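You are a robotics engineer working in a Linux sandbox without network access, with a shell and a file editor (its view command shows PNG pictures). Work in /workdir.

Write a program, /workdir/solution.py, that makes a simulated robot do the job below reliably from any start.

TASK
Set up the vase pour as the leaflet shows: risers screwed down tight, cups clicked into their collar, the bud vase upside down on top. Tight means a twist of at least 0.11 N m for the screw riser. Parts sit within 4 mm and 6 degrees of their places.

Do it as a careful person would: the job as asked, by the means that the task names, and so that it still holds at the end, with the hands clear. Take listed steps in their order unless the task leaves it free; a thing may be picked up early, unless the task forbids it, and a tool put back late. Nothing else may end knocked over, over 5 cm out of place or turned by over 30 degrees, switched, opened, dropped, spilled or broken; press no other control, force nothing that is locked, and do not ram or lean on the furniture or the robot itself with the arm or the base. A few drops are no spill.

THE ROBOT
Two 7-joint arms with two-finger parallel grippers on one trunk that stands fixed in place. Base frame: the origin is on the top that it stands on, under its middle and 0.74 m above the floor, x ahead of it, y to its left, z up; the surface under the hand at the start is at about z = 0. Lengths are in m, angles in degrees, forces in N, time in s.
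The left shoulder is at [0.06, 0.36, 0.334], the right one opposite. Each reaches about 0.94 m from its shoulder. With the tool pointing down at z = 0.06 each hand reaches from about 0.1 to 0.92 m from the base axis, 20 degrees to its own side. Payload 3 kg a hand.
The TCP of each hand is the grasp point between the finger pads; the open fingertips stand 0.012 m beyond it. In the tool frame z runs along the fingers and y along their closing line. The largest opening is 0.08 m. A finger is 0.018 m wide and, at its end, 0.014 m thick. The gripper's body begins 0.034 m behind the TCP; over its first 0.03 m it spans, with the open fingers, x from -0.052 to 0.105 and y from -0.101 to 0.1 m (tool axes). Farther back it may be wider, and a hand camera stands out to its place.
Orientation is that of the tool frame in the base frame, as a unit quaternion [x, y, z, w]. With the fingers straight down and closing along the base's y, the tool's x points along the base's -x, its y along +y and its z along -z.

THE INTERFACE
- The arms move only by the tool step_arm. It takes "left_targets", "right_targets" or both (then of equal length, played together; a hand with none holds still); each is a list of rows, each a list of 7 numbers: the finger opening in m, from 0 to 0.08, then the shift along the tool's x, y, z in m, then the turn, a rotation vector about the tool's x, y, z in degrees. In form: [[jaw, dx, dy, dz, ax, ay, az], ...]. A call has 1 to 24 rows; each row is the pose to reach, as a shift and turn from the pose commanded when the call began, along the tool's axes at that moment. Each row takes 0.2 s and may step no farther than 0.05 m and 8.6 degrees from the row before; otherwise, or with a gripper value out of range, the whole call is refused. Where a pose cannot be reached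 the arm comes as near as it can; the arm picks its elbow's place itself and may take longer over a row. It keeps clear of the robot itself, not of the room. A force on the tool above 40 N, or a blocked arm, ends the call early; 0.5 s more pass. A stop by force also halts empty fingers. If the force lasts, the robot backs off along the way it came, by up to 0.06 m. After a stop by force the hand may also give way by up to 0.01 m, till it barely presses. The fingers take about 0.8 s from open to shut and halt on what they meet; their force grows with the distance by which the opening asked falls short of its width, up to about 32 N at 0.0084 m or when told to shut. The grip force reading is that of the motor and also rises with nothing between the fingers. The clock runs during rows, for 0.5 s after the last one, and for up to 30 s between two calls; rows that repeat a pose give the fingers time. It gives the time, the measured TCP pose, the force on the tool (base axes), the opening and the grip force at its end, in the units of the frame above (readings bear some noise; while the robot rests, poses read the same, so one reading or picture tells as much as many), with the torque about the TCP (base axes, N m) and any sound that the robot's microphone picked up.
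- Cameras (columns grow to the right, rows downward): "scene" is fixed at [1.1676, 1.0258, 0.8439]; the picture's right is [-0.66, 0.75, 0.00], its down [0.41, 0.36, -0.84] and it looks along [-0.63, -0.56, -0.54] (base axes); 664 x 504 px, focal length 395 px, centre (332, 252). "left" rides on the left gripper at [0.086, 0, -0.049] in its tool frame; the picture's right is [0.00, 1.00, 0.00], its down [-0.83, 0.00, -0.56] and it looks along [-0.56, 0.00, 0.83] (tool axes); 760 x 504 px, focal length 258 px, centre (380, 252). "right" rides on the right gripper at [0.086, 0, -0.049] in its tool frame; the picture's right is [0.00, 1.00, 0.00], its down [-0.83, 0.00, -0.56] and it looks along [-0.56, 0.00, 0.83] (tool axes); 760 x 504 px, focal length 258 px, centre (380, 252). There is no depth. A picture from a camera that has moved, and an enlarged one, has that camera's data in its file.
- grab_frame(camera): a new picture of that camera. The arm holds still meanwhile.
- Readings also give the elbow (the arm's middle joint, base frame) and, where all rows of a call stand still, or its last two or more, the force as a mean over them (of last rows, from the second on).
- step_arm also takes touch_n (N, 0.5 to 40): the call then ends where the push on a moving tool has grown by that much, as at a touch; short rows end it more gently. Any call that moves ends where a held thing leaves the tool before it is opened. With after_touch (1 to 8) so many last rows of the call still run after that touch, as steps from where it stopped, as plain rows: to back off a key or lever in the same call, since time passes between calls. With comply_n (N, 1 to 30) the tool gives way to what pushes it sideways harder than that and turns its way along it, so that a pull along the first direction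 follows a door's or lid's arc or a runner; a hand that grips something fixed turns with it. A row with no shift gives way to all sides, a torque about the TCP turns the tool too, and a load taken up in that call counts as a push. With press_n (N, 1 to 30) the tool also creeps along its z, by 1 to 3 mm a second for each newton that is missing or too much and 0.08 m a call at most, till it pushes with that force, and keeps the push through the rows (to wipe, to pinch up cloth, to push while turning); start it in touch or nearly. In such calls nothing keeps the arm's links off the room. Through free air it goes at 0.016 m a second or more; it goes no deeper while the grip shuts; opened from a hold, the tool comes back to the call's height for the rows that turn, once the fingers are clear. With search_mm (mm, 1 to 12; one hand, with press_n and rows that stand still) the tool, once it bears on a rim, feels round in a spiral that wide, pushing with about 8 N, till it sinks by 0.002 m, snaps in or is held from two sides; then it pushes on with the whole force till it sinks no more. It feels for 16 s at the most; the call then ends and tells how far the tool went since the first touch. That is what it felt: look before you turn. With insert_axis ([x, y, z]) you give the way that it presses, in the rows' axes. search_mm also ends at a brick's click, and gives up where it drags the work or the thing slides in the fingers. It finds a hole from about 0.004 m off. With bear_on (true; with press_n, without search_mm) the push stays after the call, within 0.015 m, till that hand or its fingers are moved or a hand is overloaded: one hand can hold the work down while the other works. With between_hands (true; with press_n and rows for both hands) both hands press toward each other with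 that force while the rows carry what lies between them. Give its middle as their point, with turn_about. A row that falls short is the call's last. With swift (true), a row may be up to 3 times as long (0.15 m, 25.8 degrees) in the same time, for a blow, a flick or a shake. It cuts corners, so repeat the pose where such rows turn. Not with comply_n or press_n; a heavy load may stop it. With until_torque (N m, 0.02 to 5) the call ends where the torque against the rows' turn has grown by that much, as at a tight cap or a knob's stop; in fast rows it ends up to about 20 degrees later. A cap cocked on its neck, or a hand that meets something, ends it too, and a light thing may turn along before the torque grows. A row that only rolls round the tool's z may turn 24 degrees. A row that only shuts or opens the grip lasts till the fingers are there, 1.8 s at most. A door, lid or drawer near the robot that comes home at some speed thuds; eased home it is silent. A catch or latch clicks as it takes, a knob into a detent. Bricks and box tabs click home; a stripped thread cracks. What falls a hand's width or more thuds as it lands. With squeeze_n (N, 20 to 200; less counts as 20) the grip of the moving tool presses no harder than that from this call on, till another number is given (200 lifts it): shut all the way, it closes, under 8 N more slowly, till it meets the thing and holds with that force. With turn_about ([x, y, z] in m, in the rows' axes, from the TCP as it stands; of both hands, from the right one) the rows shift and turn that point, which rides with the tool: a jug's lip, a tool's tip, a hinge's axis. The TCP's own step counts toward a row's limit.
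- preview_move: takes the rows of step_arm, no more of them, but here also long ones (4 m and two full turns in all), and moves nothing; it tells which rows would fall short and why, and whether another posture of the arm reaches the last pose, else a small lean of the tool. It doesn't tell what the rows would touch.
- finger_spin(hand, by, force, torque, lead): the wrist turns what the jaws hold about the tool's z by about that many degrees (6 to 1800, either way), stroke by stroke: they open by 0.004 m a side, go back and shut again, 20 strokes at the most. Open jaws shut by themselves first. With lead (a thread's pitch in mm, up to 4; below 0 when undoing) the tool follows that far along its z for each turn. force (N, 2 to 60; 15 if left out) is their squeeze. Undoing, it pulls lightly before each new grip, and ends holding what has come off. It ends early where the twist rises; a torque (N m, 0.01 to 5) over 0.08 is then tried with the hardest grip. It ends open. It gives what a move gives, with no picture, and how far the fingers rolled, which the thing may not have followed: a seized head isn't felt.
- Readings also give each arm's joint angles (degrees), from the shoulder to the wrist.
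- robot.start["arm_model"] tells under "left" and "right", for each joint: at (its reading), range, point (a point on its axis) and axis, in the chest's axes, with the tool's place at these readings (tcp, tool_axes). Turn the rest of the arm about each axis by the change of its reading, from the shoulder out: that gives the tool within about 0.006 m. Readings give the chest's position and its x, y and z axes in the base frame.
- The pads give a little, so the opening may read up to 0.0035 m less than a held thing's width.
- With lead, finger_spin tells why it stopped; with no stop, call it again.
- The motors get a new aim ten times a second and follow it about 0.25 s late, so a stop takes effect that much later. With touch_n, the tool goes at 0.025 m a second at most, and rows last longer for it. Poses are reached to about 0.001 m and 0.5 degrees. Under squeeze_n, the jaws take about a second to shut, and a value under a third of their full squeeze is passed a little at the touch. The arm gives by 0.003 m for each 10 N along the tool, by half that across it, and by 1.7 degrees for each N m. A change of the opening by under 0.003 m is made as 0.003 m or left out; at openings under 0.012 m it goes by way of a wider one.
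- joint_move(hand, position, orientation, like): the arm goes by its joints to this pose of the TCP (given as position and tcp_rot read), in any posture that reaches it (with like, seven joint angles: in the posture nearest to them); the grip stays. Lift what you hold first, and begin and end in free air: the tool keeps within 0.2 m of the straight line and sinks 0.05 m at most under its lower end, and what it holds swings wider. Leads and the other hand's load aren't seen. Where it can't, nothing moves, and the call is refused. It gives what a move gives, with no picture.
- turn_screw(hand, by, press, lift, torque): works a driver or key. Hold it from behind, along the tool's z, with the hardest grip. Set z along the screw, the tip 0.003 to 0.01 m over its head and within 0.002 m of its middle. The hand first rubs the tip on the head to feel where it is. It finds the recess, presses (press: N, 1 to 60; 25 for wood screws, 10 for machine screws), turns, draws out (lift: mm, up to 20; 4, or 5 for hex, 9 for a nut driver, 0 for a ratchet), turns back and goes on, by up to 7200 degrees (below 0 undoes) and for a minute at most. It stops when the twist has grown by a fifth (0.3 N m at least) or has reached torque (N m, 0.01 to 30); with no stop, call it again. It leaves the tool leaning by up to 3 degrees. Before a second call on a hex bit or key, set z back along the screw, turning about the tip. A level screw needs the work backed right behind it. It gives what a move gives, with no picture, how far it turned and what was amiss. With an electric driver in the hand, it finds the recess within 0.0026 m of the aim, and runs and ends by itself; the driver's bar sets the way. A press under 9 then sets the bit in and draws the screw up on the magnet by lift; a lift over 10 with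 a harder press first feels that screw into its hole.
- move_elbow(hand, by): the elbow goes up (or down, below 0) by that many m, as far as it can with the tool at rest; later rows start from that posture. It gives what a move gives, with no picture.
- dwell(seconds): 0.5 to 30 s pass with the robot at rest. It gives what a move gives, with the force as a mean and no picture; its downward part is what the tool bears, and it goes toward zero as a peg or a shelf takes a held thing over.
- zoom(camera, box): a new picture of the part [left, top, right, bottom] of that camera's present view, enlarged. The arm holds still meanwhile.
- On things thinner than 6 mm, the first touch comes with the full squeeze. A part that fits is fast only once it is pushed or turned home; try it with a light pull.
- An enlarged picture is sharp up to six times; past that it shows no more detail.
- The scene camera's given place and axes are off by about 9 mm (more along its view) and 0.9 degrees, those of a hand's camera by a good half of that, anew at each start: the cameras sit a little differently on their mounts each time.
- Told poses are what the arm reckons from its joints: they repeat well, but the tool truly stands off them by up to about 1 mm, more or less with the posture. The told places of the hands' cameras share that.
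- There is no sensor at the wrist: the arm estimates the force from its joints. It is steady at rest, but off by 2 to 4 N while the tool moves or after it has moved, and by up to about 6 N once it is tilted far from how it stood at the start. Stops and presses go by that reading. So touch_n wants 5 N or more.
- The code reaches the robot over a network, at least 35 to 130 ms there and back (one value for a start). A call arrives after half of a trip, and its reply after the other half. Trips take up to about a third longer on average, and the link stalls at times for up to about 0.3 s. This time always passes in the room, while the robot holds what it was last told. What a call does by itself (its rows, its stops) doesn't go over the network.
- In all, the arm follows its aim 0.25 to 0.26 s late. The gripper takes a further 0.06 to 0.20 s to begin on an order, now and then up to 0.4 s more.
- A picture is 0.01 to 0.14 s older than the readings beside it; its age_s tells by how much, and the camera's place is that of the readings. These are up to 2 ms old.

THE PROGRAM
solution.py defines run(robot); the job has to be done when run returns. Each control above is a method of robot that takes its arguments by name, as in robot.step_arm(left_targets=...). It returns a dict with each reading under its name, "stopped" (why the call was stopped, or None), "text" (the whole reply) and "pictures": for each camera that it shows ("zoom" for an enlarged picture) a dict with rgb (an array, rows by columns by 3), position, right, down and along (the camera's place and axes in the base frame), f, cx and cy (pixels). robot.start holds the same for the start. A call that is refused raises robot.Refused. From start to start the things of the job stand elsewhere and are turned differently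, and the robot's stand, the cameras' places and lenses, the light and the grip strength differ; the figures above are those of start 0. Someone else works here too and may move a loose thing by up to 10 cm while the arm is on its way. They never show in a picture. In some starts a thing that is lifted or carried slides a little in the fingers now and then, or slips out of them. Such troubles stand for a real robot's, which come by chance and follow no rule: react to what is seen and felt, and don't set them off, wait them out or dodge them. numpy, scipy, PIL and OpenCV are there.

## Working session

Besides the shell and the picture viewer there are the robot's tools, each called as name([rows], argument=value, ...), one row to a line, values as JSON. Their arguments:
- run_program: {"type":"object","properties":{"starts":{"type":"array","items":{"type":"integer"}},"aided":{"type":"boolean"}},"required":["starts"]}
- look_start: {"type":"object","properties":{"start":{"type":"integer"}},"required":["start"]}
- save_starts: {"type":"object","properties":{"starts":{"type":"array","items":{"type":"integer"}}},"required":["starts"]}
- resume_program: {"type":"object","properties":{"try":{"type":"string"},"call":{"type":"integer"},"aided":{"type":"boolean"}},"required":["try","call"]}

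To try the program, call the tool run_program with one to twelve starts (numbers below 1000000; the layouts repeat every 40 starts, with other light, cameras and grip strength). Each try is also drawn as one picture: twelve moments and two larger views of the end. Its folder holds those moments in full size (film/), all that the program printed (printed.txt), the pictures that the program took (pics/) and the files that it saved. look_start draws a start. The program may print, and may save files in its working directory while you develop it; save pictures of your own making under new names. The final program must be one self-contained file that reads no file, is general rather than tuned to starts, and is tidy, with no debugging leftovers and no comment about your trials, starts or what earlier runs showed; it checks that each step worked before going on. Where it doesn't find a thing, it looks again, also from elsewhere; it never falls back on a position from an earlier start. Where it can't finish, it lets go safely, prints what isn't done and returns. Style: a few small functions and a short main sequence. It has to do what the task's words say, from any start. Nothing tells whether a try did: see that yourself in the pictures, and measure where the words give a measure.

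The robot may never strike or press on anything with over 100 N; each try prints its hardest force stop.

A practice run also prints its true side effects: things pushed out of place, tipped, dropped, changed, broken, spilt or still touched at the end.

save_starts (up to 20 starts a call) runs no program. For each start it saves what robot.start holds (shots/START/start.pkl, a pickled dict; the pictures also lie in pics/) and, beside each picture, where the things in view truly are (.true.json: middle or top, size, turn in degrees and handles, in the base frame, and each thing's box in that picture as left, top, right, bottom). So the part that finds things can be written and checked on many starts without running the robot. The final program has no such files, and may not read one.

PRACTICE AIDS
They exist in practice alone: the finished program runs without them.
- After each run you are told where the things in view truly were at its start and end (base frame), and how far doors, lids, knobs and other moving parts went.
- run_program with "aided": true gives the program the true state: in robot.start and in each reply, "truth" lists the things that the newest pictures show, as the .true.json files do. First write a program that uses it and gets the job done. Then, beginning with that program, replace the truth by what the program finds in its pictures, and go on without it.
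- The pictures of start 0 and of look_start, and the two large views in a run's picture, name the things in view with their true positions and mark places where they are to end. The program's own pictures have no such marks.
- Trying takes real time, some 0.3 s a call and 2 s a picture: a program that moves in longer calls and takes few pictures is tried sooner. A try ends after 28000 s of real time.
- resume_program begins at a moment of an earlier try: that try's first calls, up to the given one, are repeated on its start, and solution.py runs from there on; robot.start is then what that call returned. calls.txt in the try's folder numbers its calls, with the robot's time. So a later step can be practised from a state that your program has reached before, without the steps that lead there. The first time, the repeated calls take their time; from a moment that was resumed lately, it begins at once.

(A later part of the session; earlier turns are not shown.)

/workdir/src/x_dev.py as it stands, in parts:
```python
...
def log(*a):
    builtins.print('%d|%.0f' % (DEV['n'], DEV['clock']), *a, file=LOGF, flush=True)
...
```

run_program(starts=[0,1,12,14], aided=true)

```text
start 0: the program ran to its end; ended at 1108 s after 387 calls; force stops 0; side effects: vp riser2 on the floor; picture: runs/017_start0/film.png
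truly, at the start (base frame, m): drip pan middle [0.529, 0.01, 0.014], turned -153.0 degrees; white canvas middle [0.583, 0.303, 0.045], turned 88.0 degrees; pocket level middle [0.6, -0.212, 0.023], turned -173.0 degrees; wide cup middle [0.395, 0.333, 0.047], turned -55.0 degrees; bud vase middle [0.377, 0.509, 0.027], turned -168.0 degrees; screw riser middle [0.679, -0.376, 0.026], turned -74.0 degrees; screw riser middle [0.662, -0.277, 0.026], turned 133.0 degrees; screw riser middle [0.571, -0.392, 0.026], turned 23.0 degrees; screw riser middle [0.591, -0.274, 0.026], turned 149.0 degrees; cup collar middle [0.472, -0.364, 0.022], turned 97.0 degrees; slim cup middle [0.511, -0.241, 0.026], turned 176.0 degrees; parts board middle [0.54, -0.295, 0.005], turned 97.0 degrees; parts board middle [0.533, 0.305, 0.025], turned 88.0 degrees; paint-stained t-shirt middle [0.29, -0.535, 0.054], its own corners (two of the hem, then the upper outer ends) [[0.269, -0.629, 0.002], [0.273, -0.592, 0.001], [0.368, -0.634, 0.021], [0.306, -0.63, 0.002]], the middle of its top edge [0.289, -0.486, 0.099], 12% lying open
truly, at the end (base frame, m): drip pan middle [0.522, 0.006, 0.014], turned -157.0 degrees; white canvas middle [0.583, 0.303, 0.045], turned 88.0 degrees; pocket level middle [0.6, -0.212, 0.023], turned -173.0 degrees; wide cup middle [0.395, 0.333, 0.047], turned -55.0 degrees; bud vase middle [0.377, 0.509, 0.027], turned -168.0 degrees; screw riser middle [0.565, 0.066, 0.035], turned 58.0 degrees; screw riser middle [0.736, 0.167, -0.717], turned -71.0 degrees; screw riser middle [0.596, -0.004, 0.035], turned 84.0 degrees; screw riser middle [0.448, 0.015, 0.035], turned 12.0 degrees; cup collar middle [0.472, -0.364, 0.022], turned 97.0 degrees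; slim cup middle [0.511, -0.241, 0.026], turned 176.0 degrees; paint-stained t-shirt middle [0.29, -0.535, 0.054], its own corners (two of the hem, then the upper outer ends) [[0.269, -0.629, 0.002], [0.273, -0.592, 0.001], [0.368, -0.634, 0.021], [0.306, -0.63, 0.002]], the middle of its top edge [0.289, -0.486, 0.099], 12% lying open; parts board middle [0.533, 0.305, 0.025], turned 88.0 degrees; parts board middle [0.54, -0.295, 0.005], turned 97.0 degrees
Not done (the riser has moved): riser, canvas, level, wide cup, collar, slim cup, vase

start 1: the program ran to its end; ended at 1498 s after 558 calls; force stops 0; side effects: none; picture: runs/017_start1/film.png
truly, at the start (base frame, m): drip pan middle [0.457, 0.027, 0.014], turned -167.0 degrees; white canvas middle [0.497, 0.344, 0.045], turned 88.0 degrees; pocket level middle [0.532, -0.183, 0.023], turned -169.0 degrees; wide cup middle [0.356, 0.268, 0.047], turned -174.0 degrees; bud vase middle [0.334, 0.379, 0.061], turned 11.0 degrees; screw riser middle [0.592, -0.302, 0.026], turned 114.0 degrees; screw riser middle [0.585, -0.244, 0.032], turned 101.0 degrees; screw riser middle [0.526, -0.332, 0.032], turned 101.0 degrees; screw riser middle [0.418, -0.185, 0.026], turned 2.0 degrees; cup collar middle [0.454, -0.391, 0.021], turned -75.0 degrees; slim cup middle [0.438, -0.266, 0.026], turned 77.0 degrees; parts board middle [0.478, -0.27, 0.005], turned 101.0 degrees; parts board middle [0.447, 0.346, 0.025], turned 88.0 degrees; leaflet middle [0.163, -0.047, 0.133], turned 88.0 degrees; paint-stained t-shirt middle [0.24, -0.535, 0.054], its own corners (two of the hem, then the upper outer ends) [[0.219, -0.629, 0.002], [0.223, -0.592, 0.001], [0.318, -0.634, 0.021], [0.256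, -0.63, 0.002]], the middle of its top edge [0.239, -0.486, 0.099], 12% lying open
truly, at the end (base frame, m): drip pan middle [0.455, 0.022, 0.014], turned -170.0 degrees; white canvas middle [0.456, 0.022, 0.057], turned -170.0 degrees; pocket level middle [0.535, 0.037, 0.079], turned -80.0 degrees; wide cup middle [0.453, 0.021, 0.102], turned -180.0 degrees; bud vase middle [0.458, 0.023, 0.266], turned 47.0 degrees; screw riser middle [0.386, 0.049, 0.035], turned -158.0 degrees; screw riser middle [0.525, -0.005, 0.035], turned 86.0 degrees; screw riser middle [0.512, 0.071, 0.035], turned 158.0 degrees; screw riser middle [0.399, -0.027, 0.035], turned -91.0 degrees; cup collar middle [0.453, 0.021, 0.142], turned -90.0 degrees; slim cup middle [0.453, 0.021, 0.201], turned -121.0 degrees; parts board middle [0.447, 0.346, 0.025], turned 88.0 degrees; paint-stained t-shirt middle [0.24, -0.535, 0.054], its own corners (two of the hem, then the upper outer ends) [[0.219, -0.629, 0.002], [0.223, -0.592, 0.001], [0.318, -0.634, 0.021], [0.256, -0.63, 0.002]], the middle of its top edge [0.239, -0.486, 0.099], 12% lying open; parts board middle [0.478, -0.27, 0.005], turned 101.0 degrees

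start 12: the program ran to its end; ended at 462 s after 187 calls; force stops 0; side effects: vp riser2 is still touched; picture: runs/017_start12/film.png
truly, at the start (base frame, m): drip pan middle [0.555, 0.02, 0.014], turned 87.0 degrees; white canvas middle [0.591, 0.313, 0.045], turned 93.0 degrees; pocket level middle [0.682, -0.185, 0.023], turned -145.0 degrees; wide cup middle [0.442, 0.268, 0.047], turned -171.0 degrees; bud vase middle [0.325, 0.299, 0.052], turned 157.0 degrees; screw riser middle [0.623, -0.333, 0.026], turned -62.0 degrees; screw riser middle [0.6, -0.251, 0.026], turned -74.0 degrees; screw riser middle [0.527, -0.212, 0.026], turned 128.0 degrees; screw riser middle [0.583, -0.174, 0.026], turned -39.0 degrees; cup collar middle [0.509, -0.379, 0.022], turned 178.0 degrees; slim cup middle [0.463, -0.244, 0.067], turned 93.0 degrees; parts board middle [0.545, -0.28, 0.005], turned 93.0 degrees; parts board middle [0.541, 0.311, 0.025], turned 93.0 degrees; paint-stained t-shirt middle [0.29, -0.535, 0.054], its own corners (two of the hem, then the upper outer ends) [[0.269, -0.629, 0.002], [0.273, -0.592, 0.001], [0.368, -0.634, 0.021], [0.306, -0.63, 0.002]], the middle of its top edge [0.289, -0.486, 0.099], 12% lying open
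truly, at the end (base frame, m): drip pan middle [0.555, 0.02, 0.014], turned 86.0 degrees; white canvas middle [0.591, 0.313, 0.045], turned 93.0 degrees; pocket level middle [0.682, -0.185, 0.023], turned -145.0 degrees; wide cup middle [0.442, 0.268, 0.047], turned -171.0 degrees; bud vase middle [0.325, 0.299, 0.052], turned 157.0 degrees; screw riser middle [0.589, -0.046, 0.035], turned 158.0 degrees; screw riser middle [0.6, -0.25, 0.237], turned -74.0 degrees; screw riser middle [0.527, -0.212, 0.026], turned 128.0 degrees; screw riser middle [0.583, -0.174, 0.026], turned -39.0 degrees; cup collar middle [0.509, -0.379, 0.022], turned 178.0 degrees; slim cup middle [0.463, -0.244, 0.067], turned 93.0 degrees; parts board middle [0.545, -0.28, 0.005], turned 93.0 degrees; parts board middle [0.541, 0.311, 0.025], turned 93.0 degrees; leaflet middle [0.262, -0.005, 0.133], turned 91.0 degrees
Not done (no free way for the right arm): riser, riser, riser, canvas, level, wide cup, collar, slim cup, vase

start 14: the program ran to its end; ended at 1541 s after 589 calls; force stops 0; side effects: none; picture: runs/017_start14/film.png
truly, at the start (base frame, m): drip pan middle [0.591, -0.036, 0.014], turned 0.0 degrees; white canvas middle [0.638, 0.252, 0.045], turned 91.0 degrees; pocket level middle [0.698, -0.222, 0.023], turned 157.0 degrees; wide cup middle [0.448, 0.195, 0.047], turned -146.0 degrees; bud vase middle [0.479, 0.356, 0.061], turned -46.0 degrees; screw riser middle [0.625, -0.367, 0.026], turned 176.0 degrees; screw riser middle [0.631, -0.298, 0.026], turned 120.0 degrees; screw riser middle [0.629, -0.437, 0.026], turned 125.0 degrees; screw riser middle [0.534, -0.312, 0.026], turned -111.0 degrees; cup collar middle [0.491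, -0.413, 0.022], turned -17.0 degrees; slim cup middle [0.497, -0.221, 0.026], turned 165.0 degrees; parts board middle [0.58, -0.33, 0.005], turned 90.0 degrees; leaflet middle [0.26, -0.137, 0.133], turned 103.0 degrees; parts board middle [0.588, 0.251, 0.025], turned 91.0 degrees; paint-stained t-shirt middle [0.34, -0.585, 0.054], its own corners (two of the hem, then the upper outer ends) [[0.319, -0.679, 0.002], [0.323, -0.642, 0.001], [0.418, -0.683, 0.021], [0.356, -0.68, 0.002]], the middle of its top edge [0.339, -0.536, 0.099], 12% lying open
truly, at the end (base frame, m): drip pan middle [0.591, -0.039, 0.014], turned -1.0 degrees; white canvas middle [0.591, -0.039, 0.057], turned 180.0 degrees; pocket level middle [0.511, -0.037, 0.079], turned -91.0 degrees; wide cup middle [0.593, -0.04, 0.102], turned -148.0 degrees; bud vase middle [0.592, -0.042, 0.214], turned -137.0 degrees; screw riser middle [0.655, -0.002, 0.035], turned -167.0 degrees; screw riser middle [0.654, -0.079, 0.035], turned 91.0 degrees; screw riser middle [0.527, 0.001, 0.035], turned 177.0 degrees; screw riser middle [0.526, -0.076, 0.035], turned -128.0 degrees; cup collar middle [0.593, -0.04, 0.142], turned -2.0 degrees; slim cup middle [0.593, -0.04, 0.201], turned -150.0 degrees; paint-stained t-shirt middle [0.34, -0.585, 0.054], its own corners (two of the hem, then the upper outer ends) [[0.319, -0.679, 0.002], [0.323, -0.642, 0.001], [0.418, -0.683, 0.021], [0.356, -0.68, 0.002]], the middle of its top edge [0.339, -0.536, 0.099], 12% lying open; parts board middle [0.58, -0.33, 0.005], turned 90.0 degrees; parts board middle [0.588, 0.251, 0.025], turned 91.0 degrees; leaflet middle [0.26, -0.137, 0.133], turned 103.0 degrees
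```

```bash
cd /workdir; cat > lg.sh <<'E'
# lg.sh dir from to [width] : compact log between calls
awk -F'|' -v a=$2 -v b=$3 '$1+0>=a && $1+0<=b' runs/$1/log.txt | grep -v "joint_move\|^     " | sed "s/the force on the tool changed by as much as was asked; the commanded pose now lies on the row.*/touch/; s/stopped in row/STOP/; s/ (right hand)//; s/ (left hand)//; s/    step_arm/ s/" | cut -c1-${4:-170}
E
grep -n "===\|PRINT" runs/017_start14/log.txt | cut -c1-100 | tr '\n' ';'; echo; n=$(grep "STEP 5" runs/017_start14/log.txt | cut -d'|' -f1); bash lg.sh 017_start14 $n 600 190 | grep -v " s  [rl] .*Tz[-0-9.]* $"
```

```text
1:0|0 === STEP 0 outer cpu 0;35:39|61 === STEP 1 fit_riser cpu 30;99:101|328 === STEP 2 fit_riser cpu 35;157:158|573 === STEP 3 fit_riser cpu 39;218:218|822 === STEP 4 fit_riser cpu 42;278:277|1068 === STEP 5 fit_canvas cpu 45;339:332|1165 === STEP 6 stand_on_canvas cpu 59;363:356|1194 === STEP 7 stand_on_canvas cpu 60;403:396|1251 === STEP 8 click_on cpu 62;450:443|1320 === STEP 9 click_on cpu 64;515:508|1412 === STEP 10 cap_with_vase cpu 67;535:529|1446 PRINT Trying again: joint_move was refused: it found no way there; nothing moved;
277|1068 === STEP 5 fit_canvas cpu 45
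282|1074 pan pan [590.2 -38.4 10.0] tilt 0.0 yaw -1.2 | err [0.2 -0.4 0.0] tilt 0 yaw -1.0
288|1084 refit canvas [636.5 250.7 44.0] tilt 0.0 yaw 90.5 | err [-1.5 -1.3 -1.0] tilt 0 yaw 91.0 sup 0.98 moved [-0.5 0.4 -2.5]
288|1084 carry 0.1 turn 88 [('[568.4 156.0 38.0]', 15, np.float64(-0.26)), ('[704.6 345.5 38.0]', 15, np.float64(-0.26))]
298|1116 s {'touch_n': 8} r [563.4 149.5 37.5] w40.0 F[-0.8, 1.9, 0.3] Tz0.07 
299|1119 s {'touch_n': 8} l [709.2 351.9 38.2] w40.0 F[-0.2, 2.3, 1.1] Tz0.16 
300|1120    dwell {'seconds': 0.5} 
300|1120 clamp 0.3
302|1123    dwell {'seconds': 0.5} 
302|1123 clamp 1.1
304|1124    dwell {'seconds': 0.5} 
304|1124 clamp 0.3
306|1126    dwell {'seconds': 0.5} 
306|1126 clamp 0.3
308|1128    dwell {'seconds': 0.5} 
308|1128 clamp 2.7
310|1130    dwell {'seconds': 0.5} 
310|1130 clamp 5.1
312|1132    dwell {'seconds': 0.5} 
312|1132 clamp 7.1
314|1134    dwell {'seconds': 0.5} 
314|1134 clamp 10.7
317|1144    dwell {'seconds': 0.5} 
317|1144 clamp 9.6
319|1146 s {'touch_n': 5} r [684.2 -109.6 63.5] w41.2 F[-0.5, 0.0, 0.4] Tz0.01 l [496.7 31.9 68.2] w41.0 F[0.3, 2.1, 0.5] Tz0.02 ["STOP 3: touch
322|1152 laid canvas [590.4 -39.0 70.8] tilt 0.5 yaw 179.2 | err [-47.6 -291.0 25.8] tilt 0 yaw 91.0 place [590.2 -38.4 55.5]
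328|1161 pan pan [591.3 -39.8 10.0] tilt 0.0 yaw -1.1 | err [0.3 -0.8 0.0] tilt 0 yaw -1.0
332|1165 refit canvas [589.5 -39.7 56.5] tilt 0.0 yaw 179.5 | err [-1.5 -0.7 -0.5] tilt 0 yaw 180.0 sup 0.42 moved [-0.8 -0.7 -14.3]
332|1165 === STEP 6 stand_on_canvas cpu 59
336|1168 refit level [697.6 -222.1 22.7] tilt 0.0 yaw 157.0 | err [-0.4 -0.1 -0.3] tilt 0 yaw 157.0 sup 0.87 moved [-0.2 0.1 -2.2]
336|1168 plan right level tool tilt 0 cam z 0.00 pitch 0 at [697.6 -222.1 28.0]
340|1176 s {'touch_n': 8} r [696.7 -221.4 28.3] w30.2 F[0.5, 0.7, -1.3] Tz0.06 
341|1177 s {'squeeze_n': 200} r [696.6 -221.4 28.3] w16.0 F[0.7, 0.7, -1.3] Tz0.08 
346|1184 held level [510.3 -38.2 97.5] tilt 0.1 yaw 88.7 | err [0.3 -1.2 0.5] tilt 0 yaw -91.0 truth-expected in tool [-1.2 0.3 0.5]
348|1186 s {'touch_n': 5} r [510.3 -38.6 85.4] w16.0 F[0.5, 0.0, 0.0] Tz0.05 
349|1187 s {'touch_n': 5} r [510.5 -38.2 84.1] w16.0 F[0.9, 0.5, 0.5] Tz-0.01 ["STOP 5: touch
349|1187 lowered, above goal 1.1
356|1194 refit level [510.1 -38.0 78.3] tilt 0.0 yaw 88.7 | err [0.1 -1.0 -0.7] tilt 0 yaw -91.0 sup 0.92 moved [-0.4 0.2 -0.3]
356|1194 === STEP 7 stand_on_canvas cpu 60
362|1204 refit wide cup [446.4 194.2 46.2] tilt 0.0 yaw 0.0 | err [-1.6 -0.8 -0.8] tilt 0 yaw -146.0 sup 0.65 moved [-0.4 0.2 -0.4]
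362|1204 plan left wide cup tool tilt 0 cam z -0.00 pitch 0 at [446.4 194.2 70.0]
365|1210 s {'touch_n': 8} l [446.3 195.1 70.4] w80.0 F[0.3, 1.1, -0.3] Tz0.12 
366|1212 s {'squeeze_n': 20} l [446.3 195.1 69.9] w46.4 F[0.2, 1.0, -0.3] Tz0.14 
371|1219 held wide cup [590.8 -39.5 121.3] tilt 0.2 yaw 119.6 | err [-1.2 0.5 -0.7] tilt 0 yaw -147.0 truth-expected in tool [-1.3 0.1 -0.7]
373|1221 s {'touch_n': 5} l [590.0 -39.5 127.6] w46.0 F[0.3, 0.6, 0.0] Tz0.2 
374|1223 s {'touch_n': 5} l [591.4 -39.9 125.7] w46.0 F[0.9, 2.4, 1.3] Tz0.26 ["STOP 5: touch
374|1223 lowered, above goal 0.7
380|1230 refit wide cup [590.6 -41.8 101.5] tilt 0.0 yaw 0.0 | err [-1.4 -1.8 -0.5] tilt 0 yaw -147.0 sup 0.47 moved [-0.7 -1.9 -0.7]
380|1230 plan left wide cup tool tilt 0 cam z -0.00 pitch 0 at [590.6 -41.8 125.0]
383|1235 s {'touch_n': 8} l [590.3 -41.8 125.5] w80.0 F[1.6, 0.2, 2.1] Tz0.09 
384|1238 s {'squeeze_n': 20} l [590.1 -42.1 124.6] w46.8 F[1.6, 0.1, 2.1] Tz0.1 
387|1241 held wide cup [590.8 -39.6 121.6] tilt 0.2 yaw -105.6 | err [-1.2 0.4 -1.4] tilt 1 yaw -148.0 truth-expected in tool [-1.2 0.3 -1.4]
389|1243 s {'touch_n': 5} l [589.7 -39.8 126.3] w46.8 F[1.0, 0.5, 0.5] Tz0.25 
390|1244 s {'touch_n': 5} l [590.6 -39.9 124.7] w46.8 F[1.3, 2.4, 0.5] Tz0.23 
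390|1244 lowered, above goal -0.3
396|1251 refit wide cup [590.2 -41.5 101.5] tilt 0.0 yaw 0.0 | err [-1.8 -1.5 -0.5] tilt 0 yaw -148.0 sup 0.48 moved [-0.4 -1.4 0.3]
396|1251 === STEP 8 click_on cpu 62
402|1260 refit collar [491.1 -413.8 20.9] tilt 0.0 yaw 0.0 | err [0.1 -0.8 -1.1] tilt 0 yaw -17.0 sup 0.90 moved [-0.2 -0.2 -1.1]
406|1266 refit wide cup [592.1 -40.6 100.7] tilt 0.0 yaw 0.0 | err [0.1 -0.6 -1.3] tilt 0 yaw -148.0 sup 0.49 moved [1.9 0.9 -0.9]
406|1266 plan right collar tool tilt 0 cam z -0.00 pitch 0 at [491.1 -413.8 36.5]
412|1277 s {'touch_n': 8} r [491.0 -414.9 36.8] w69.0 F[0.8, 2.7, -0.6] Tz-0.01 
413|1279 s {'squeeze_n': 20} r [490.4 -414.9 36.5] w39.2 F[0.5, 0.7, -0.1] Tz0.01 
418|1287 held collar [592.0 -40.1 170.2] tilt 0.2 yaw -75.0 | err [-1.0 -1.1 0.2] tilt 0 yaw -2.0 truth-expected in tool [-1.5 0.5 0.2]
420|1290 s {'touch_n': 5} r [592.3 -40.6 158.7] w39.2 F[1.5, 1.7, 1.7] Tz-0.06 
421|1292 s {'touch_n': 5} r [592.8 -40.6 158.6] w39.2 F[-0.4, 1.8, -0.2] Tz-0.03 ["STOP 4: touch
421|1292 lowered, above goal 3.9
427|1302 s {'touch_n': 5} r [592.6 -40.2 168.6] w22.8 F[-0.5, 2.9, 0.6] Tz0.06 ["STOP 10: touch
427|1302 top at 156.6
436|1313 s  r [594.1 -39.1 167.0] w22.8 F[-1.8, -0.1, 21.8] Tz0.05 ['heard: snap']
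443|1320 refit collar [593.4 -40.2 142.2] tilt 0.0 yaw 0.0 | err [0.4 -0.2 0.2] tilt 0 yaw -2.0 sup 0.91 moved [0.6 0.3 -1.4]
443|1320 === STEP 9 click_on cpu 64
447|1325 refit slim cup [497.1 -221.0 24.8] tilt 88.1 yaw 75.6 | err [0.1 -0.0 -1.2] tilt 89 yaw 165.0 sup 0.89 moved [-0.4 -0.5 -0.7]
447|1325 plan right slim cup tool tilt 28 cam z 0.47 pitch 60 at [500.5 -207.6 28.9]
452|1334 s {'touch_n': 8} r [500.3 -207.2 28.4] w52.0 F[1.6, 0.1, -0.4] Tz-0.17 
453|1336 s {'squeeze_n': 20} r [500.3 -207.1 28.5] w33.2 F[1.5, 0.2, -0.4] Tz-0.15 
459|1344 held slim cup [599.9 -309.5 86.6] tilt 0.1 yaw 138.5 | err [-0.1 0.5 0.6] tilt 1 yaw 180.0 truth-expected in tool [0.8 -0.1 -0.1]
461|1346 s {'touch_n': 5} r [599.2 -312.6 82.4] w33.2 F[-1.4, 2.3, 1.3] Tz0.43 
462|1348 s {'touch_n': 5} r [600.2 -313.3 81.1] w33.2 F[-0.3, 3.7, 2.4] Tz0.48 ["STOP 4: touch
462|1348 lowered, above goal 0.6
469|1358 refit slim cup [600.0 -311.7 66.8] tilt 0.0 yaw 0.0 | err [-0.0 -0.7 -0.2] tilt 0 yaw 180.0 sup 0.70 moved [-0.3 -1.1 -0.2]
473|1362 refit collar [593.4 -40.4 142.3] tilt 0.0 yaw 0.0 | err [0.4 -0.4 0.3] tilt 0 yaw -2.0 sup 0.90 moved [0.0 -0.2 0.1]
473|1362 plan right slim cup tool tilt 0 cam z -0.00 pitch 0 at [600.0 -311.7 107.0]
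477|1369 s {'touch_n': 8} r [600.4 -311.7 106.9] w52.0 F[-0.8, 1.7, 1.5] Tz0.07 
478|1372 s {'squeeze_n': 20} r [600.5 -311.7 107.2] w33.2 F[-0.7, 2.0, 2.3] Tz0.09 
483|1380 held slim cup [592.7 -38.6 232.1] tilt 0.1 yaw 105.0 | err [0.7 -0.6 0.1] tilt 0 yaw -150.0 truth-expected in tool [0.3 0.9 0.1]
485|1383 s {'touch_n': 5} r [593.4 -40.5 243.7] w35.6 F[0.2, 2.5, -0.2] Tz0.0 
486|1384 s {'touch_n': 5} r [593.7 -40.5 242.2] w35.6 F[-1.1, 2.2, 2.8] Tz0.0 
486|1384 lowered, above goal 0.4
492|1393 s {'touch_n': 5} r [594.5 -40.6 271.5] w23.2 F[0.2, 0.6, 0.6] Tz-0.08 ["STOP 10: touch
492|1393 top at 259.5
499|1401 s  r [594.4 -40.3 270.2] w23.2 F[-1.1, -0.9, 16.2] Tz0.03 ['heard: snap']
508|1412 refit slim cup [596.0 -40.7 200.8] tilt 3.5 yaw -173.8 | err [3.0 -0.7 -0.2] tilt 0 yaw -150.0 sup 0.66 moved [2.4 -0.2 -0.9]
508|1412 === STEP 10 cap_with_vase cpu 67
514|1422 refit slim cup [592.6 -41.1 202.4] tilt 2.1 yaw 128.4 | err [-0.4 -1.1 1.4] tilt 0 yaw -150.0 sup 0.72 moved [-3.3 -0.5 1.6]
518|1427 refit vase [477.4 354.5 61.2] tilt 0.0 yaw 0.0 | err [-1.6 -1.5 0.2] tilt 0 yaw -46.0 sup 0.77 moved [-0.0 0.0 -0.6]
518|1427 plan left vase tool tilt 90 cam z 1.00 pitch 90 at [476.6 357.4 69.0]
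525|1440 s {'touch_n': 8} l [476.7 357.5 68.6] w71.6 F[1.8, 3.6, -1.5] Tz-0.38 
526|1442 s {'squeeze_n': 20} l [476.7 357.6 68.5] w52.0 F[1.9, 3.8, -0.9] Tz-0.4 
533|1451 held vase [464.6 425.0 47.3] tilt 90.1 yaw -180.0 | err [0.6 -0.0 0.3] tilt 90 yaw -90.0 truth-expected in tool [0.6 0.0 0.3]
535|1453 s {'touch_n': 5} l [457.5 425.1 33.1] w52.0 F[1.1, -0.2, -1.6] Tz0.21 
536|1454 s {'touch_n': 5} l [457.2 425.4 30.7] w52.0 F[1.5, 1.0, 0.7] Tz0.3 ["STOP 5: touch
536|1454 lowered, above goal -0.4
556|1481 pan pan [589.8 -40.2 10.0] tilt 0.0 yaw -0.9 | err [-1.2 -1.2 0.0] tilt 0 yaw -1.0
556|1481 survey 
560|1487 refit slim cup [592.6 -41.2 202.6] tilt 2.2 yaw 128.0 | err [-0.4 -1.2 1.6] tilt 0 yaw -150.0 sup 0.73 moved [1.4 0.4 0.2]
564|1491 refit vase [462.5 421.7 27.9] tilt 89.1 yaw -179.5 | err [-2.5 -1.3 -0.1] tilt 88 yaw -94.0 sup 0.83 moved [-0.1 0.6 -0.8]
564|1491 plan left vase tool tilt 16 cam z 0.27 pitch 105 at [470.3 421.8 30.5]
568|1500 s {'touch_n': 8} l [470.5 420.9 30.8] w72.2 F[1.8, 0.8, 1.3] Tz0.19 
569|1502 s {'squeeze_n': 20} l [470.3 420.5 30.6] w49.6 F[1.3, 1.2, -0.5] Tz0.15 
574|1511 held vase [592.2 -41.2 331.6] tilt 179.9 yaw -52.3 | err [0.2 0.8 -2.4] tilt 179 yaw -137.0 truth-expected in tool [-2.5 0.3 0.1]
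576|1518 s {'touch_n': 5} l [593.3 -38.8 278.9] w49.6 F[2.1, 1.9, -1.5] Tz-0.06 
577|1523 s {'touch_n': 5} l [594.7 -38.7 231.8] w49.6 F[1.8, 2.8, -1.3] Tz0.07 
578|1524 s {'touch_n': 5} l [594.3 -38.6 224.3] w49.6 F[0.6, 2.4, -2.1] Tz0.17 
579|1526 s {'touch_n': 5} l [593.7 -38.4 219.8] w49.6 F[1.5, 2.2, -1.8] Tz0.03 
579|1526 lowered, above goal -2.1
588|1538 refit vase [590.2 -43.0 213.2] tilt 180.0 yaw 0.0 | err [-1.8 -1.0 -0.8] tilt 180 yaw -137.0 sup 0.89 moved [-2.1 -2.1 1.2]
589|1540 END cpu 74
```

View /workdir/runs/017_start14/film.png

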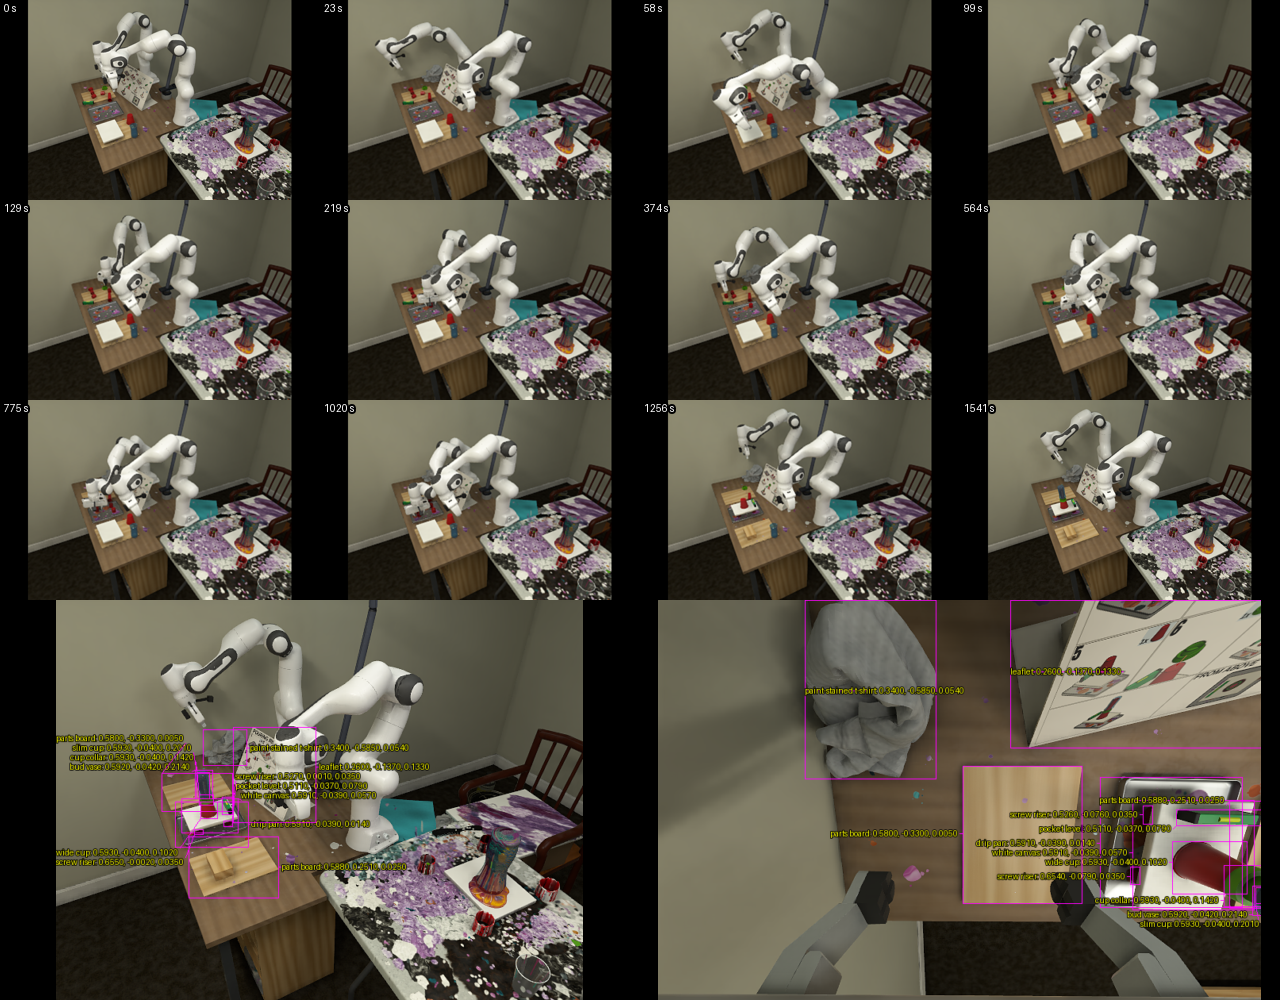

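```bash
cd /workdir && bash lg.sh 017_start14 314 322 230; bash lg.sh 017_start14 427 438 120;  bash lg.sh 017_start14 492 503 120; grep "^52[6-9]|\|^53[0-2]|" runs/017_start14/log.txt | cut -c1-150; echo; grep -n "===\|PRINT" runs/017_start1/log.txt | cut -c1-100 | tr '\n' ';'; n=$(grep "STEP 5" runs/017_start1/log.txt | cut -d'|' -f1); bash lg.sh 017_start1 $n 600 200 | grep -v " s .* [rl] .*Tz[-0-9.]* $\|dwell\|plan"
```

```text
314|1134    dwell {'seconds': 0.5} 
314|1134 clamp 10.7
315|1140 s  r [676.0 -88.7 93.9] w40.0 F[3.6, -2.8, -0.2] Tz0.08 l [516.2 83.7 95.0] w38.6 F[-4.2, 5.8, -1.6] Tz-0.01 
316|1143 s  r [684.5 -110.7 64.4] w37.4 F[8.0, -4.9, 0.1] Tz0.17 l [495.2 33.8 67.0] w34.8 F[-12.3, 11.1, -0.3] Tz0.07 
317|1144    dwell {'seconds': 0.5} 
317|1144 clamp 9.6
318|1145 s  r [683.1 -109.4 64.7] w41.4 F[6.6, -4.2, -0.3] Tz-0.05 l [496.9 32.1 68.4] w39.0 F[-7.8, 7.3, -3.4] Tz0.0 
319|1146 s {'touch_n': 5} r [684.2 -109.6 63.5] w41.2 F[-0.5, 0.0, 0.4] Tz0.01 l [496.7 31.9 68.2] w41.0 F[0.3, 2.1, 0.5] Tz0.02 ["STOP 3: touch
320|1149 s  r [692.2 -115.1 63.8] w40.2 F[-0.8, 1.2, -0.3] Tz0.09 l [488.8 38.0 68.2] w40.0 F[0.5, 0.8, 0.8] Tz0.07 
321|1150 s  r [692.3 -116.3 124.0] w40.2 F[0.2, 2.9, 0.6] Tz0.25 
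322|1152 s  l [488.2 38.4 127.5] w40.0 F[1.0, 1.8, -0.4] Tz0.02 
322|1152 laid canvas [590.4 -39.0 70.8] tilt 0.5 yaw 179.2 | err [-47.6 -291.0 25.8] tilt 0 yaw 91.0 place [590.2 -38.4 55.5]
427|1302 s {'touch_n': 5} r [592.6 -40.2 168.6] w22.8 F[-0.5, 2.9, 0.6] Tz0.06 ["STOP 10: touch
427|1302 top at 156.6
428|1303 s  r [592.7 -40.1 168.5] w22.8 F[-0.3, 2.9, 2.4] Tz0.06 
429|1304 s  r [592.9 -39.9 168.4] w22.8 F[-1.8, 2.1, 6.3] Tz0.06 
430|1306 s  r [592.9 -40.2 168.4] w22.8 F[-1.3, 3.1, 7.9] Tz0.06 
431|1307 s  r [593.4 -39.7 168.2] w22.8 F[-2.1, 2.8, 11.4] Tz0.07 
432|1308 s  r [593.5 -39.7 168.2] w22.8 F[-3.3, 2.2, 13.5] Tz0.07 
433|1309 s  r [593.7 -39.5 168.1] w22.8 F[-4.5, 1.4, 17.1] Tz0.05 
434|1310 s  r [593.7 -39.3 168.0] w22.8 F[-3.8, 0.5, 18.8] Tz0.05 
435|1312 s  r [593.5 -39.4 167.9] w22.8 F[-2.3, 2.2, 20.7] Tz0.02 
436|1313 s  r [594.1 -39.1 167.0] w22.8 F[-1.8, -0.1, 21.8] Tz0.05 ['heard: snap']
437|1314 s  r [592.5 -40.9 174.3] w22.8 F[1.1, 0.1, -0.3] Tz0.0 
438|1316 s  r [592.3 -40.3 235.1] w22.8 F[2.3, 1.1, 0.1] Tz-0.02 
492|1393 s {'touch_n': 5} r [594.5 -40.6 271.5] w23.2 F[0.2, 0.6, 0.6] Tz-0.08 ["STOP 10: touch
492|1393 top at 259.5
493|1394 s  r [594.5 -40.2 271.4] w23.2 F[-1.0, -0.4, 3.6] Tz-0.05 
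494|1396 s  r [594.0 -39.9 271.6] w23.2 F[-0.7, -0.6, 5.4] Tz-0.04 
495|1397 s  r [594.0 -40.6 271.4] w23.2 F[-0.7, 0.3, 7.7] Tz-0.02 
496|1398 s  r [594.3 -40.2 271.3] w23.2 F[0.1, 0.8, 10.6] Tz-0.04 
497|1399 s  r [595.1 -40.2 271.2] w23.2 F[0.4, 1.1, 12.0] Tz0.0 
498|1400 s  r [595.0 -40.0 271.1] w23.2 F[0.5, 0.7, 15.3] Tz-0.01 
499|1401 s  r [594.4 -40.3 270.2] w23.2 F[-1.1, -0.9, 16.2] Tz0.03 ['heard: snap']
500|1403 s  r [594.5 -40.2 270.2] w23.2 F[-1.5, -1.1, 19.4] Tz0.02 
501|1404 s  r [594.6 -40.1 270.2] w23.2 F[-1.8, -1.2, 21.2] Tz0.01 
502|1405 s  r [593.9 -40.3 278.2] w23.2 F[-0.2, 1.7, -0.1] Tz-0.01 
503|1407 s  r [593.7 -40.2 337.7] w23.2 F[0.5, 1.6, 0.0] Tz0.06 
526|1442    step_arm {'squeeze_n': 20} l [476.7 357.6 68.5] w52.0 F[1.9, 3.8, -0.9] Tz-0.4 
527|1443    step_arm  l [476.4 357.2 108.8] w52.0 F[2.0, 2.5, -5.7] Tz-0.41 
528|1446    step_arm  l [476.4 356.5 330.9] w52.0 F[0.9, 2.1, -3.5] Tz-0.31 
529|1446   REFUSED joint_move it found no way there; nothing moved
529|1446 PRINT Trying again: joint_move was refused: it found no way there; nothing moved
530|1447    step_arm  l [476.1 356.9 370.1] w52.0 F[1.8, 1.3, -3.7] Tz-0.42 
531|1449    joint_move  l [413.8 403.6 134.6] w52.0 F[0.8, -0.2, -2.1] Tz-0.05 
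532|1451    joint_move  l [456.6 425.0 50.3] w52.0 F[0.4, 1.0, -0.7] Tz0.2 

1:0|0 === STEP 0 outer cpu 0;35:39|60 === STEP 1 fit_riser cpu 29;71:74|290 === STEP 2 fit_riser cpu 31;108:110|499 === STEP 3 fit_riser cpu 32;169:169|741 === STEP 4 fit_riser cpu 35;229:227|987 === STEP 5 fit_canvas cpu 39;290:282|1090 === STEP 6 stand_on_canvas cpu 55;314:306|1123 === STEP 7 stand_on_canvas cpu 55;339:331|1157 === STEP 8 click_on cpu 57;383:375|1221 === STEP 9 click_on cpu 58;395:387|1242 PRINT Trying again: joint_move was refused: it found no way there; nothing moved;484:478|1370 === STEP 10 cap_with_vase cpu 72;502:497|1401 PRINT Trying again: joint_move was refused: it found no way there; nothing moved;227|987 === STEP 5 fit_canvas cpu 39
232|992 pan pan [455.9 22.2 10.0] tilt 0.0 yaw -170.2 | err [0.9 0.2 -0.0] tilt 0 yaw -170.0
238|1002 refit canvas [497.2 343.6 44.9] tilt 0.0 yaw 87.5 | err [0.2 -0.4 -0.1] tilt 0 yaw 88.0 sup 0.96 moved [0.5 -0.7 -0.9]
238|1002 carry 0.1 turn 102 [('[424.3 252.5 52.6]', 5, np.float64(-0.09)), ('[570.2 434.7 38.9]', 15, np.float64(-0.26))]
249|1040 clamp 1.1
251|1042 clamp 0.9
253|1044 clamp 1.1
255|1046 clamp 1.8
257|1048 clamp 3.9
259|1050 clamp 5.5
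261|1052 clamp 8.3
263|1054 clamp 12.3
266|1063 clamp 3.3
269|1071 s  r [569.5 -34.2 60.8] w39.5 F[0.4, -2.3, -1.0] Tz-0.11 l [342.1 77.6 51.8] w40.3 F[0.6, 1.8, 1.0] Tz0.12 ['the left forearm leant on something, up to 5 N']
271|1074 laid canvas [455.9 22.1 53.9] tilt 0.2 yaw -170.2 | err [-41.1 -321.9 8.9] tilt 0 yaw 88.0 place [455.9 22.2 55.5]
278|1086 pan pan [456.3 21.6 10.0] tilt 0.0 yaw -170.3 | err [1.3 -0.4 -0.0] tilt 0 yaw -170.0
282|1090 refit canvas [455.1 22.1 56.5] tilt 0.0 yaw -170.2 | err [-0.9 0.1 -0.5] tilt 0 yaw -170.0 sup 0.47 moved [-0.8 0.0 2.6]
282|1090 === STEP 6 stand_on_canvas cpu 55
286|1096 refit level [531.8 -183.3 22.6] tilt 0.0 yaw 11.2 | err [-0.2 -0.3 -0.4] tilt 0 yaw -169.0 sup 0.89 moved [-0.4 -0.2 -1.0]
296|1111 held level [534.3 35.0 97.6] tilt 0.1 yaw 99.5 | err [0.3 -1.0 -1.4] tilt 1 yaw -80.0 truth-expected in tool [-1.0 0.1 -1.4]
299|1114 lowered, above goal 0.1
306|1123 refit level [535.5 36.2 78.3] tilt 0.0 yaw 99.5 | err [0.5 0.2 -0.7] tilt 0 yaw -80.0 sup 0.89 moved [0.1 0.7 0.7]
306|1123 === STEP 7 stand_on_canvas cpu 55
313|1133 refit wide cup [355.7 267.5 46.8] tilt 0.0 yaw 0.0 | err [0.7 -0.5 -0.2] tilt 0 yaw -174.0 sup 0.72 moved [-1.1 -0.3 -0.8]
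322|1147 held wide cup [456.0 21.0 121.1] tilt 0.2 yaw 77.3 | err [-0.0 -1.0 -0.9] tilt 0 yaw -179.0 truth-expected in tool [0.7 0.8 -0.8]
325|1151 s {'touch_n': 5} l [456.2 21.4 125.5] w46.7 F[0.1, 1.7, 1.0] Tz0.0 ["STOP 4: touch
325|1151 lowered, above goal 0.5
331|1157 refit wide cup [456.2 21.6 102.6] tilt 0.0 yaw 0.0 | err [1.2 -0.4 0.6] tilt 0 yaw -179.0 sup 0.52 moved [0.4 -0.0 0.5]
331|1157 === STEP 8 click_on cpu 57
336|1165 refit collar [453.6 -391.4 20.2] tilt 16.7 yaw -85.4 | err [-0.4 -0.4 -0.8] tilt 19 yaw -75.0 sup 0.90 moved [-0.6 -0.2 -0.5]
340|1169 refit wide cup [456.3 22.7 100.8] tilt 0.0 yaw 0.0 | err [1.3 0.7 -1.2] tilt 0 yaw -179.0 sup 0.51 moved [0.1 1.1 -1.8]
350|1188 held collar [456.3 22.8 171.0] tilt 0.3 yaw -131.0 | err [1.3 0.8 -2.0] tilt 3 yaw -91.0 truth-expected in tool [1.5 0.4 -2.0]
353|1192 s {'touch_n': 5} r [456.8 23.1 157.4] w38.4 F[0.7, -0.8, 0.2] Tz0.08 ["STOP 4: touch
353|1192 lowered, above goal 2.6
359|1202 s {'touch_n': 5} r [457.0 23.0 168.3] w23.4 F[-0.9, -1.1, 1.0] Tz0.16 ["STOP 9: touch
359|1202 top at 156.3
367|1211 s  r [458.6 24.4 166.8] w23.4 F[-1.5, -3.6, 21.7] Tz0.17 ['heard: snap']
375|1221 refit collar [455.9 22.4 142.4] tilt 0.0 yaw 0.0 | err [0.9 0.4 0.4] tilt 0 yaw -90.0 sup 0.90 moved [-0.9 -0.6 -0.0]
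375|1221 === STEP 9 click_on cpu 58
379|1226 refit slim cup [438.3 -266.0 25.1] tilt 88.6 yaw -12.7 | err [0.3 -0.0 -0.9] tilt 89 yaw 77.0 sup 0.92 moved [0.0 -0.4 -0.1]
391|1247 held slim cup [480.1 -250.4 47.5] tilt 90.0 yaw 120.1 | err [0.1 0.6 0.5] tilt 90 yaw -150.0 truth-expected in tool [0.2 0.4 0.7]
394|1250 s {'touch_n': 5} r [465.5 -224.2 29.9] w34.0 F[0.7, -1.5, -1.3] Tz0.24 ["STOP 4: touch
394|1250 lowered, above goal 0.1
413|1274 pan pan [455.8 21.3 10.0] tilt 0.0 yaw -170.2 | err [0.8 -0.7 -0.0] tilt 0 yaw -170.0
413|1274 survey 
417|1278 refit slim cup [480.3 -248.7 24.7] tilt 88.2 yaw 119.7 | err [0.3 0.3 -1.3] tilt 89 yaw -150.0 sup 0.92 moved [-0.0 -0.0 -0.3]
428|1301 held slim cup [494.7 -234.7 86.9] tilt 0.2 yaw 158.2 | err [-0.3 -0.7 0.9] tilt 0 yaw -150.0 truth-expected in tool [-0.8 0.6 0.6]
431|1305 s {'touch_n': 5} r [496.6 -238.2 80.7] w33.1 F[-1.3, -1.8, -1.2] Tz-0.11 ["STOP 4: touch
431|1305 lowered, above goal 1.3
439|1314 refit slim cup [496.0 -235.3 67.4] tilt 0.0 yaw 0.0 | err [0.0 0.7 0.4] tilt 0 yaw -150.0 sup 0.72 moved [0.9 0.3 -0.4]
443|1318 refit collar [455.9 22.4 142.6] tilt 0.0 yaw 0.0 | err [0.9 0.4 0.6] tilt 0 yaw -90.0 sup 0.91 moved [0.5 0.4 0.2]
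453|1336 held slim cup [456.2 23.1 232.9] tilt 0.4 yaw -123.7 | err [1.2 0.1 -0.1] tilt 0 yaw -120.0 truth-expected in tool [0.9 0.7 -0.1]
456|1342 s {'touch_n': 5} r [456.1 22.1 241.8] w37.2 F[0.7, -1.1, 0.4] Tz0.03 ["STOP 5: touch
456|1342 lowered, above goal -0.3
462|1351 s {'touch_n': 5} r [456.6 22.8 271.0] w22.6 F[0.7, -1.5, 0.6] Tz0.18 ["STOP 11: touch
462|1351 top at 259.0
470|1360 s  r [457.5 23.3 269.6] w22.6 F[-2.1, -3.4, 20.4] Tz0.04 ['heard: snap']
478|1370 refit slim cup [456.7 25.8 201.9] tilt 4.0 yaw -88.8 | err [0.7 3.8 0.9] tilt 0 yaw -120.0 sup 0.56 moved [0.6 3.5 0.6]
478|1370 === STEP 10 cap_with_vase cpu 72
483|1378 refit slim cup [456.5 20.9 202.1] tilt 0.0 yaw 0.0 | err [0.5 -1.1 1.1] tilt 0 yaw -120.0 sup 0.60 moved [-0.3 -4.9 0.3]
487|1383 refit vase [334.4 378.8 62.4] tilt 0.0 yaw 0.0 | err [0.4 -0.2 1.4] tilt 0 yaw 11.0 sup 0.82 moved [0.2 -0.1 -0.9]
502|1410 held vase [494.6 -236.4 57.1] tilt 89.9 yaw 120.1 | err [-0.4 1.6 -0.9] tilt 90 yaw -150.0 truth-expected in tool [-1.7 -0.5 -0.7]
505|1414 s {'touch_n': 5} l [491.1 -227.7 39.3] w52.1 F[-0.9, 1.8, 1.0] Tz0.15 ["STOP 5: touch
505|1414 lowered, above goal -0.7
526|1442 pan pan [455.7 21.4 10.0] tilt 0.0 yaw -170.2 | err [0.7 -0.6 -0.0] tilt 0 yaw -170.0
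526|1442 survey 
530|1447 refit slim cup [459.6 22.7 201.9] tilt 3.7 yaw 178.1 | err [3.6 0.7 0.9] tilt 0 yaw -120.0 sup 0.57 moved [3.2 1.7 -0.2]
535|1454 refit vase [490.6 -237.4 35.1] tilt 89.0 yaw 119.7 | err [0.6 1.6 -1.9] tilt 88 yaw -150.0 sup 0.77 moved [1.0 4.0 -0.0]
545|1475 held vase [459.8 22.9 331.7] tilt 179.9 yaw 156.6 | err [0.8 -1.1 -1.3] tilt 179 yaw 45.0 truth-expected in tool [-1.6 0.1 0.9]
547|1482 s {'touch_n': 5} r [461.2 20.3 277.9] w49.4 F[-0.9, -1.5, -1.5] Tz-0.05 ["STOP 24: touch
547|1482 lowered, above goal 56.7
556|1494 refit vase [458.3 22.6 264.3] tilt 166.4 yaw -159.7 | err [0.3 -0.4 -1.7] tilt 166 yaw 47.0 sup 0.78 moved [-1.5 -0.3 -5.8]
558|1498 END cpu 79
```

```bash
cd /workdir && bash lg.sh 017_start1 263 272 200 | grep -v dwell; grep "^38[5-8]|\|^49[4-7]|" runs/017_start1/log.txt | cut -c1-130; echo; n=$(grep "STEP 4" runs/017_start0/log.txt | cut -d'|' -f1); bash lg.sh 017_start0 $n 300 170 | head -42; echo;  n=$(grep "STEP 2" runs/017_start12/log.txt | cut -d'|' -f1); bash lg.sh 017_start12 $n 200 170 | tail -32
```

```text
263|1054 clamp 12.3
264|1060 s  r [543.9 9.3 107.8] w39.7 F[1.7, -2.9, -1.1] Tz-0.08 l [386.3 182.0 97.3] w40.5 F[-0.7, 3.4, -1.3] Tz0.08 
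265|1062 s  r [561.1 -29.8 78.1] w39.7 F[2.4, -2.3, -1.4] Tz0.08 l [351.1 74.8 67.6] w40.5 F[-2.7, 3.2, -0.8] Tz0.22 
266|1063 clamp 3.3
267|1064 s  r [561.1 -30.0 78.0] w39.7 F[2.5, -2.4, -1.5] Tz0.07 l [350.6 73.8 68.8] w40.5 F[-1.4, 2.1, -1.1] Tz0.13 
268|1068 s {'touch_n': 5} r [560.5 -30.3 60.3] w39.5 F[0.0, -1.7, -0.8] Tz0.14 l [350.9 73.8 51.4] w40.3 F[0.8, 0.5, -0.5] Tz0.05 
269|1071 s  r [569.5 -34.2 60.8] w39.5 F[0.4, -2.3, -1.0] Tz-0.11 l [342.1 77.6 51.8] w40.3 F[0.6, 1.8, 1.0] Tz0.12 ['the left forearm leant on something, up to 5 N']
270|1072 s  r [569.7 -34.6 120.7] w39.5 F[-0.5, -1.7, -0.4] Tz-0.2 
271|1074 s  l [341.0 77.8 111.0] w40.3 F[-1.4, 3.6, -1.4] Tz0.02 
271|1074 laid canvas [455.9 22.1 53.9] tilt 0.2 yaw -170.2 | err [-41.1 -321.9 8.9] tilt 0 yaw 88.0 place [455.9 22.2 55.5]
385|1240    step_arm  r [466.8 -273.1 69.9] w34.0 F[-0.5, -0.9, -0.1] Tz-0.26 
386|1242    step_arm  r [466.5 -273.1 159.8] w34.0 F[-0.5, -2.4, -1.2] Tz-0.28 
387|1242   REFUSED joint_move it found no way there; nothing moved
387|1242 PRINT Trying again: joint_move was refused: it found no way there; nothing moved
388|1243    step_arm  r [466.5 -272.9 200.2] w34.0 F[-0.9, -1.0, 0.3] Tz-0.27 
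494|1397    step_arm {'squeeze_n': 20} l [333.5 381.6 70.2] w52.2 F[0.0, 3.4, -4.5] Tz0.34 
495|1398    step_arm  l [333.4 381.0 109.4] w52.1 F[1.2, 3.2, -7.0] Tz0.15 
496|1401    step_arm  l [333.6 382.0 330.5] w52.1 F[0.5, 3.7, -6.1] Tz0.27 
497|1401   REFUSED joint_move it found no way there; nothing moved
497|1401 PRINT Trying again: joint_move was refused: it found no way there; nothing moved

297|970 s  r [447.8 15.5 120.4] w23.2 F[0.6, 0.0, -0.2] Tz-0.03 
297|970 === STEP 4 fit_riser cpu 57
298|972 s  r [447.8 15.5 120.3] w79.4 F[0.6, 0.0, -0.1] Tz-0.02 

170|437 s  r [590.7 -44.1 120.5] w22.6 F[1.3, 0.9, 0.0] Tz-0.02 
170|437 === STEP 2 fit_riser cpu 46
171|439 s  r [590.7 -43.9 120.5] w79.9 F[1.4, 0.8, 0.1] Tz-0.02 
175|443 refit riser [599.7 -249.8 25.7] tilt 91.0 yaw -164.0 | err [-0.3 1.2 -0.3] tilt 90 yaw -74.0 sup 0.87 moved [0.7 -0.0 -0.1]
175|443 plan right riser tool tilt 31 cam z 0.51 pitch 60 at [598.7 -250.1 29.6]
176|446 s  r [623.8 -132.6 153.6] w51.1 F[0.5, 0.2, 1.2] Tz0.06 
179|451 s  r [568.9 -258.5 80.7] w51.1 F[1.3, -1.1, 2.4] Tz0.23 
181|454 s {'touch_n': 8} r [598.7 -250.3 29.7] w51.1 F[1.4, -0.7, 0.3] Tz0.17 
182|456 s {'squeeze_n': 200} r [598.7 -250.2 29.8] w35.2 F[1.4, -0.7, 0.3] Tz0.14 
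183|457 s  r [598.6 -250.8 69.9] w35.2 F[-0.1, 0.7, 0.6] Tz-0.11 
184|459 s  r [598.7 -251.3 160.3] w35.2 F[0.1, -1.2, 1.1] Tz-0.08 
186|460 s  r [598.3 -250.1 199.5] w35.2 F[-2.7, -0.9, -0.6] Tz0.05 
186|460 PRINT Trying again: no free way for the right arm
187|462 s  r [598.7 -250.4 240.1] w35.2 F[-0.4, -0.2, 0.0] Tz-0.04 
187|462 PRINT Trying again: no free way for the right arm
187|462 PRINT Not done (no free way for the right arm): riser, riser, riser, canvas, level, wide cup, collar, slim cup, vase
187|462 END cpu 48
```

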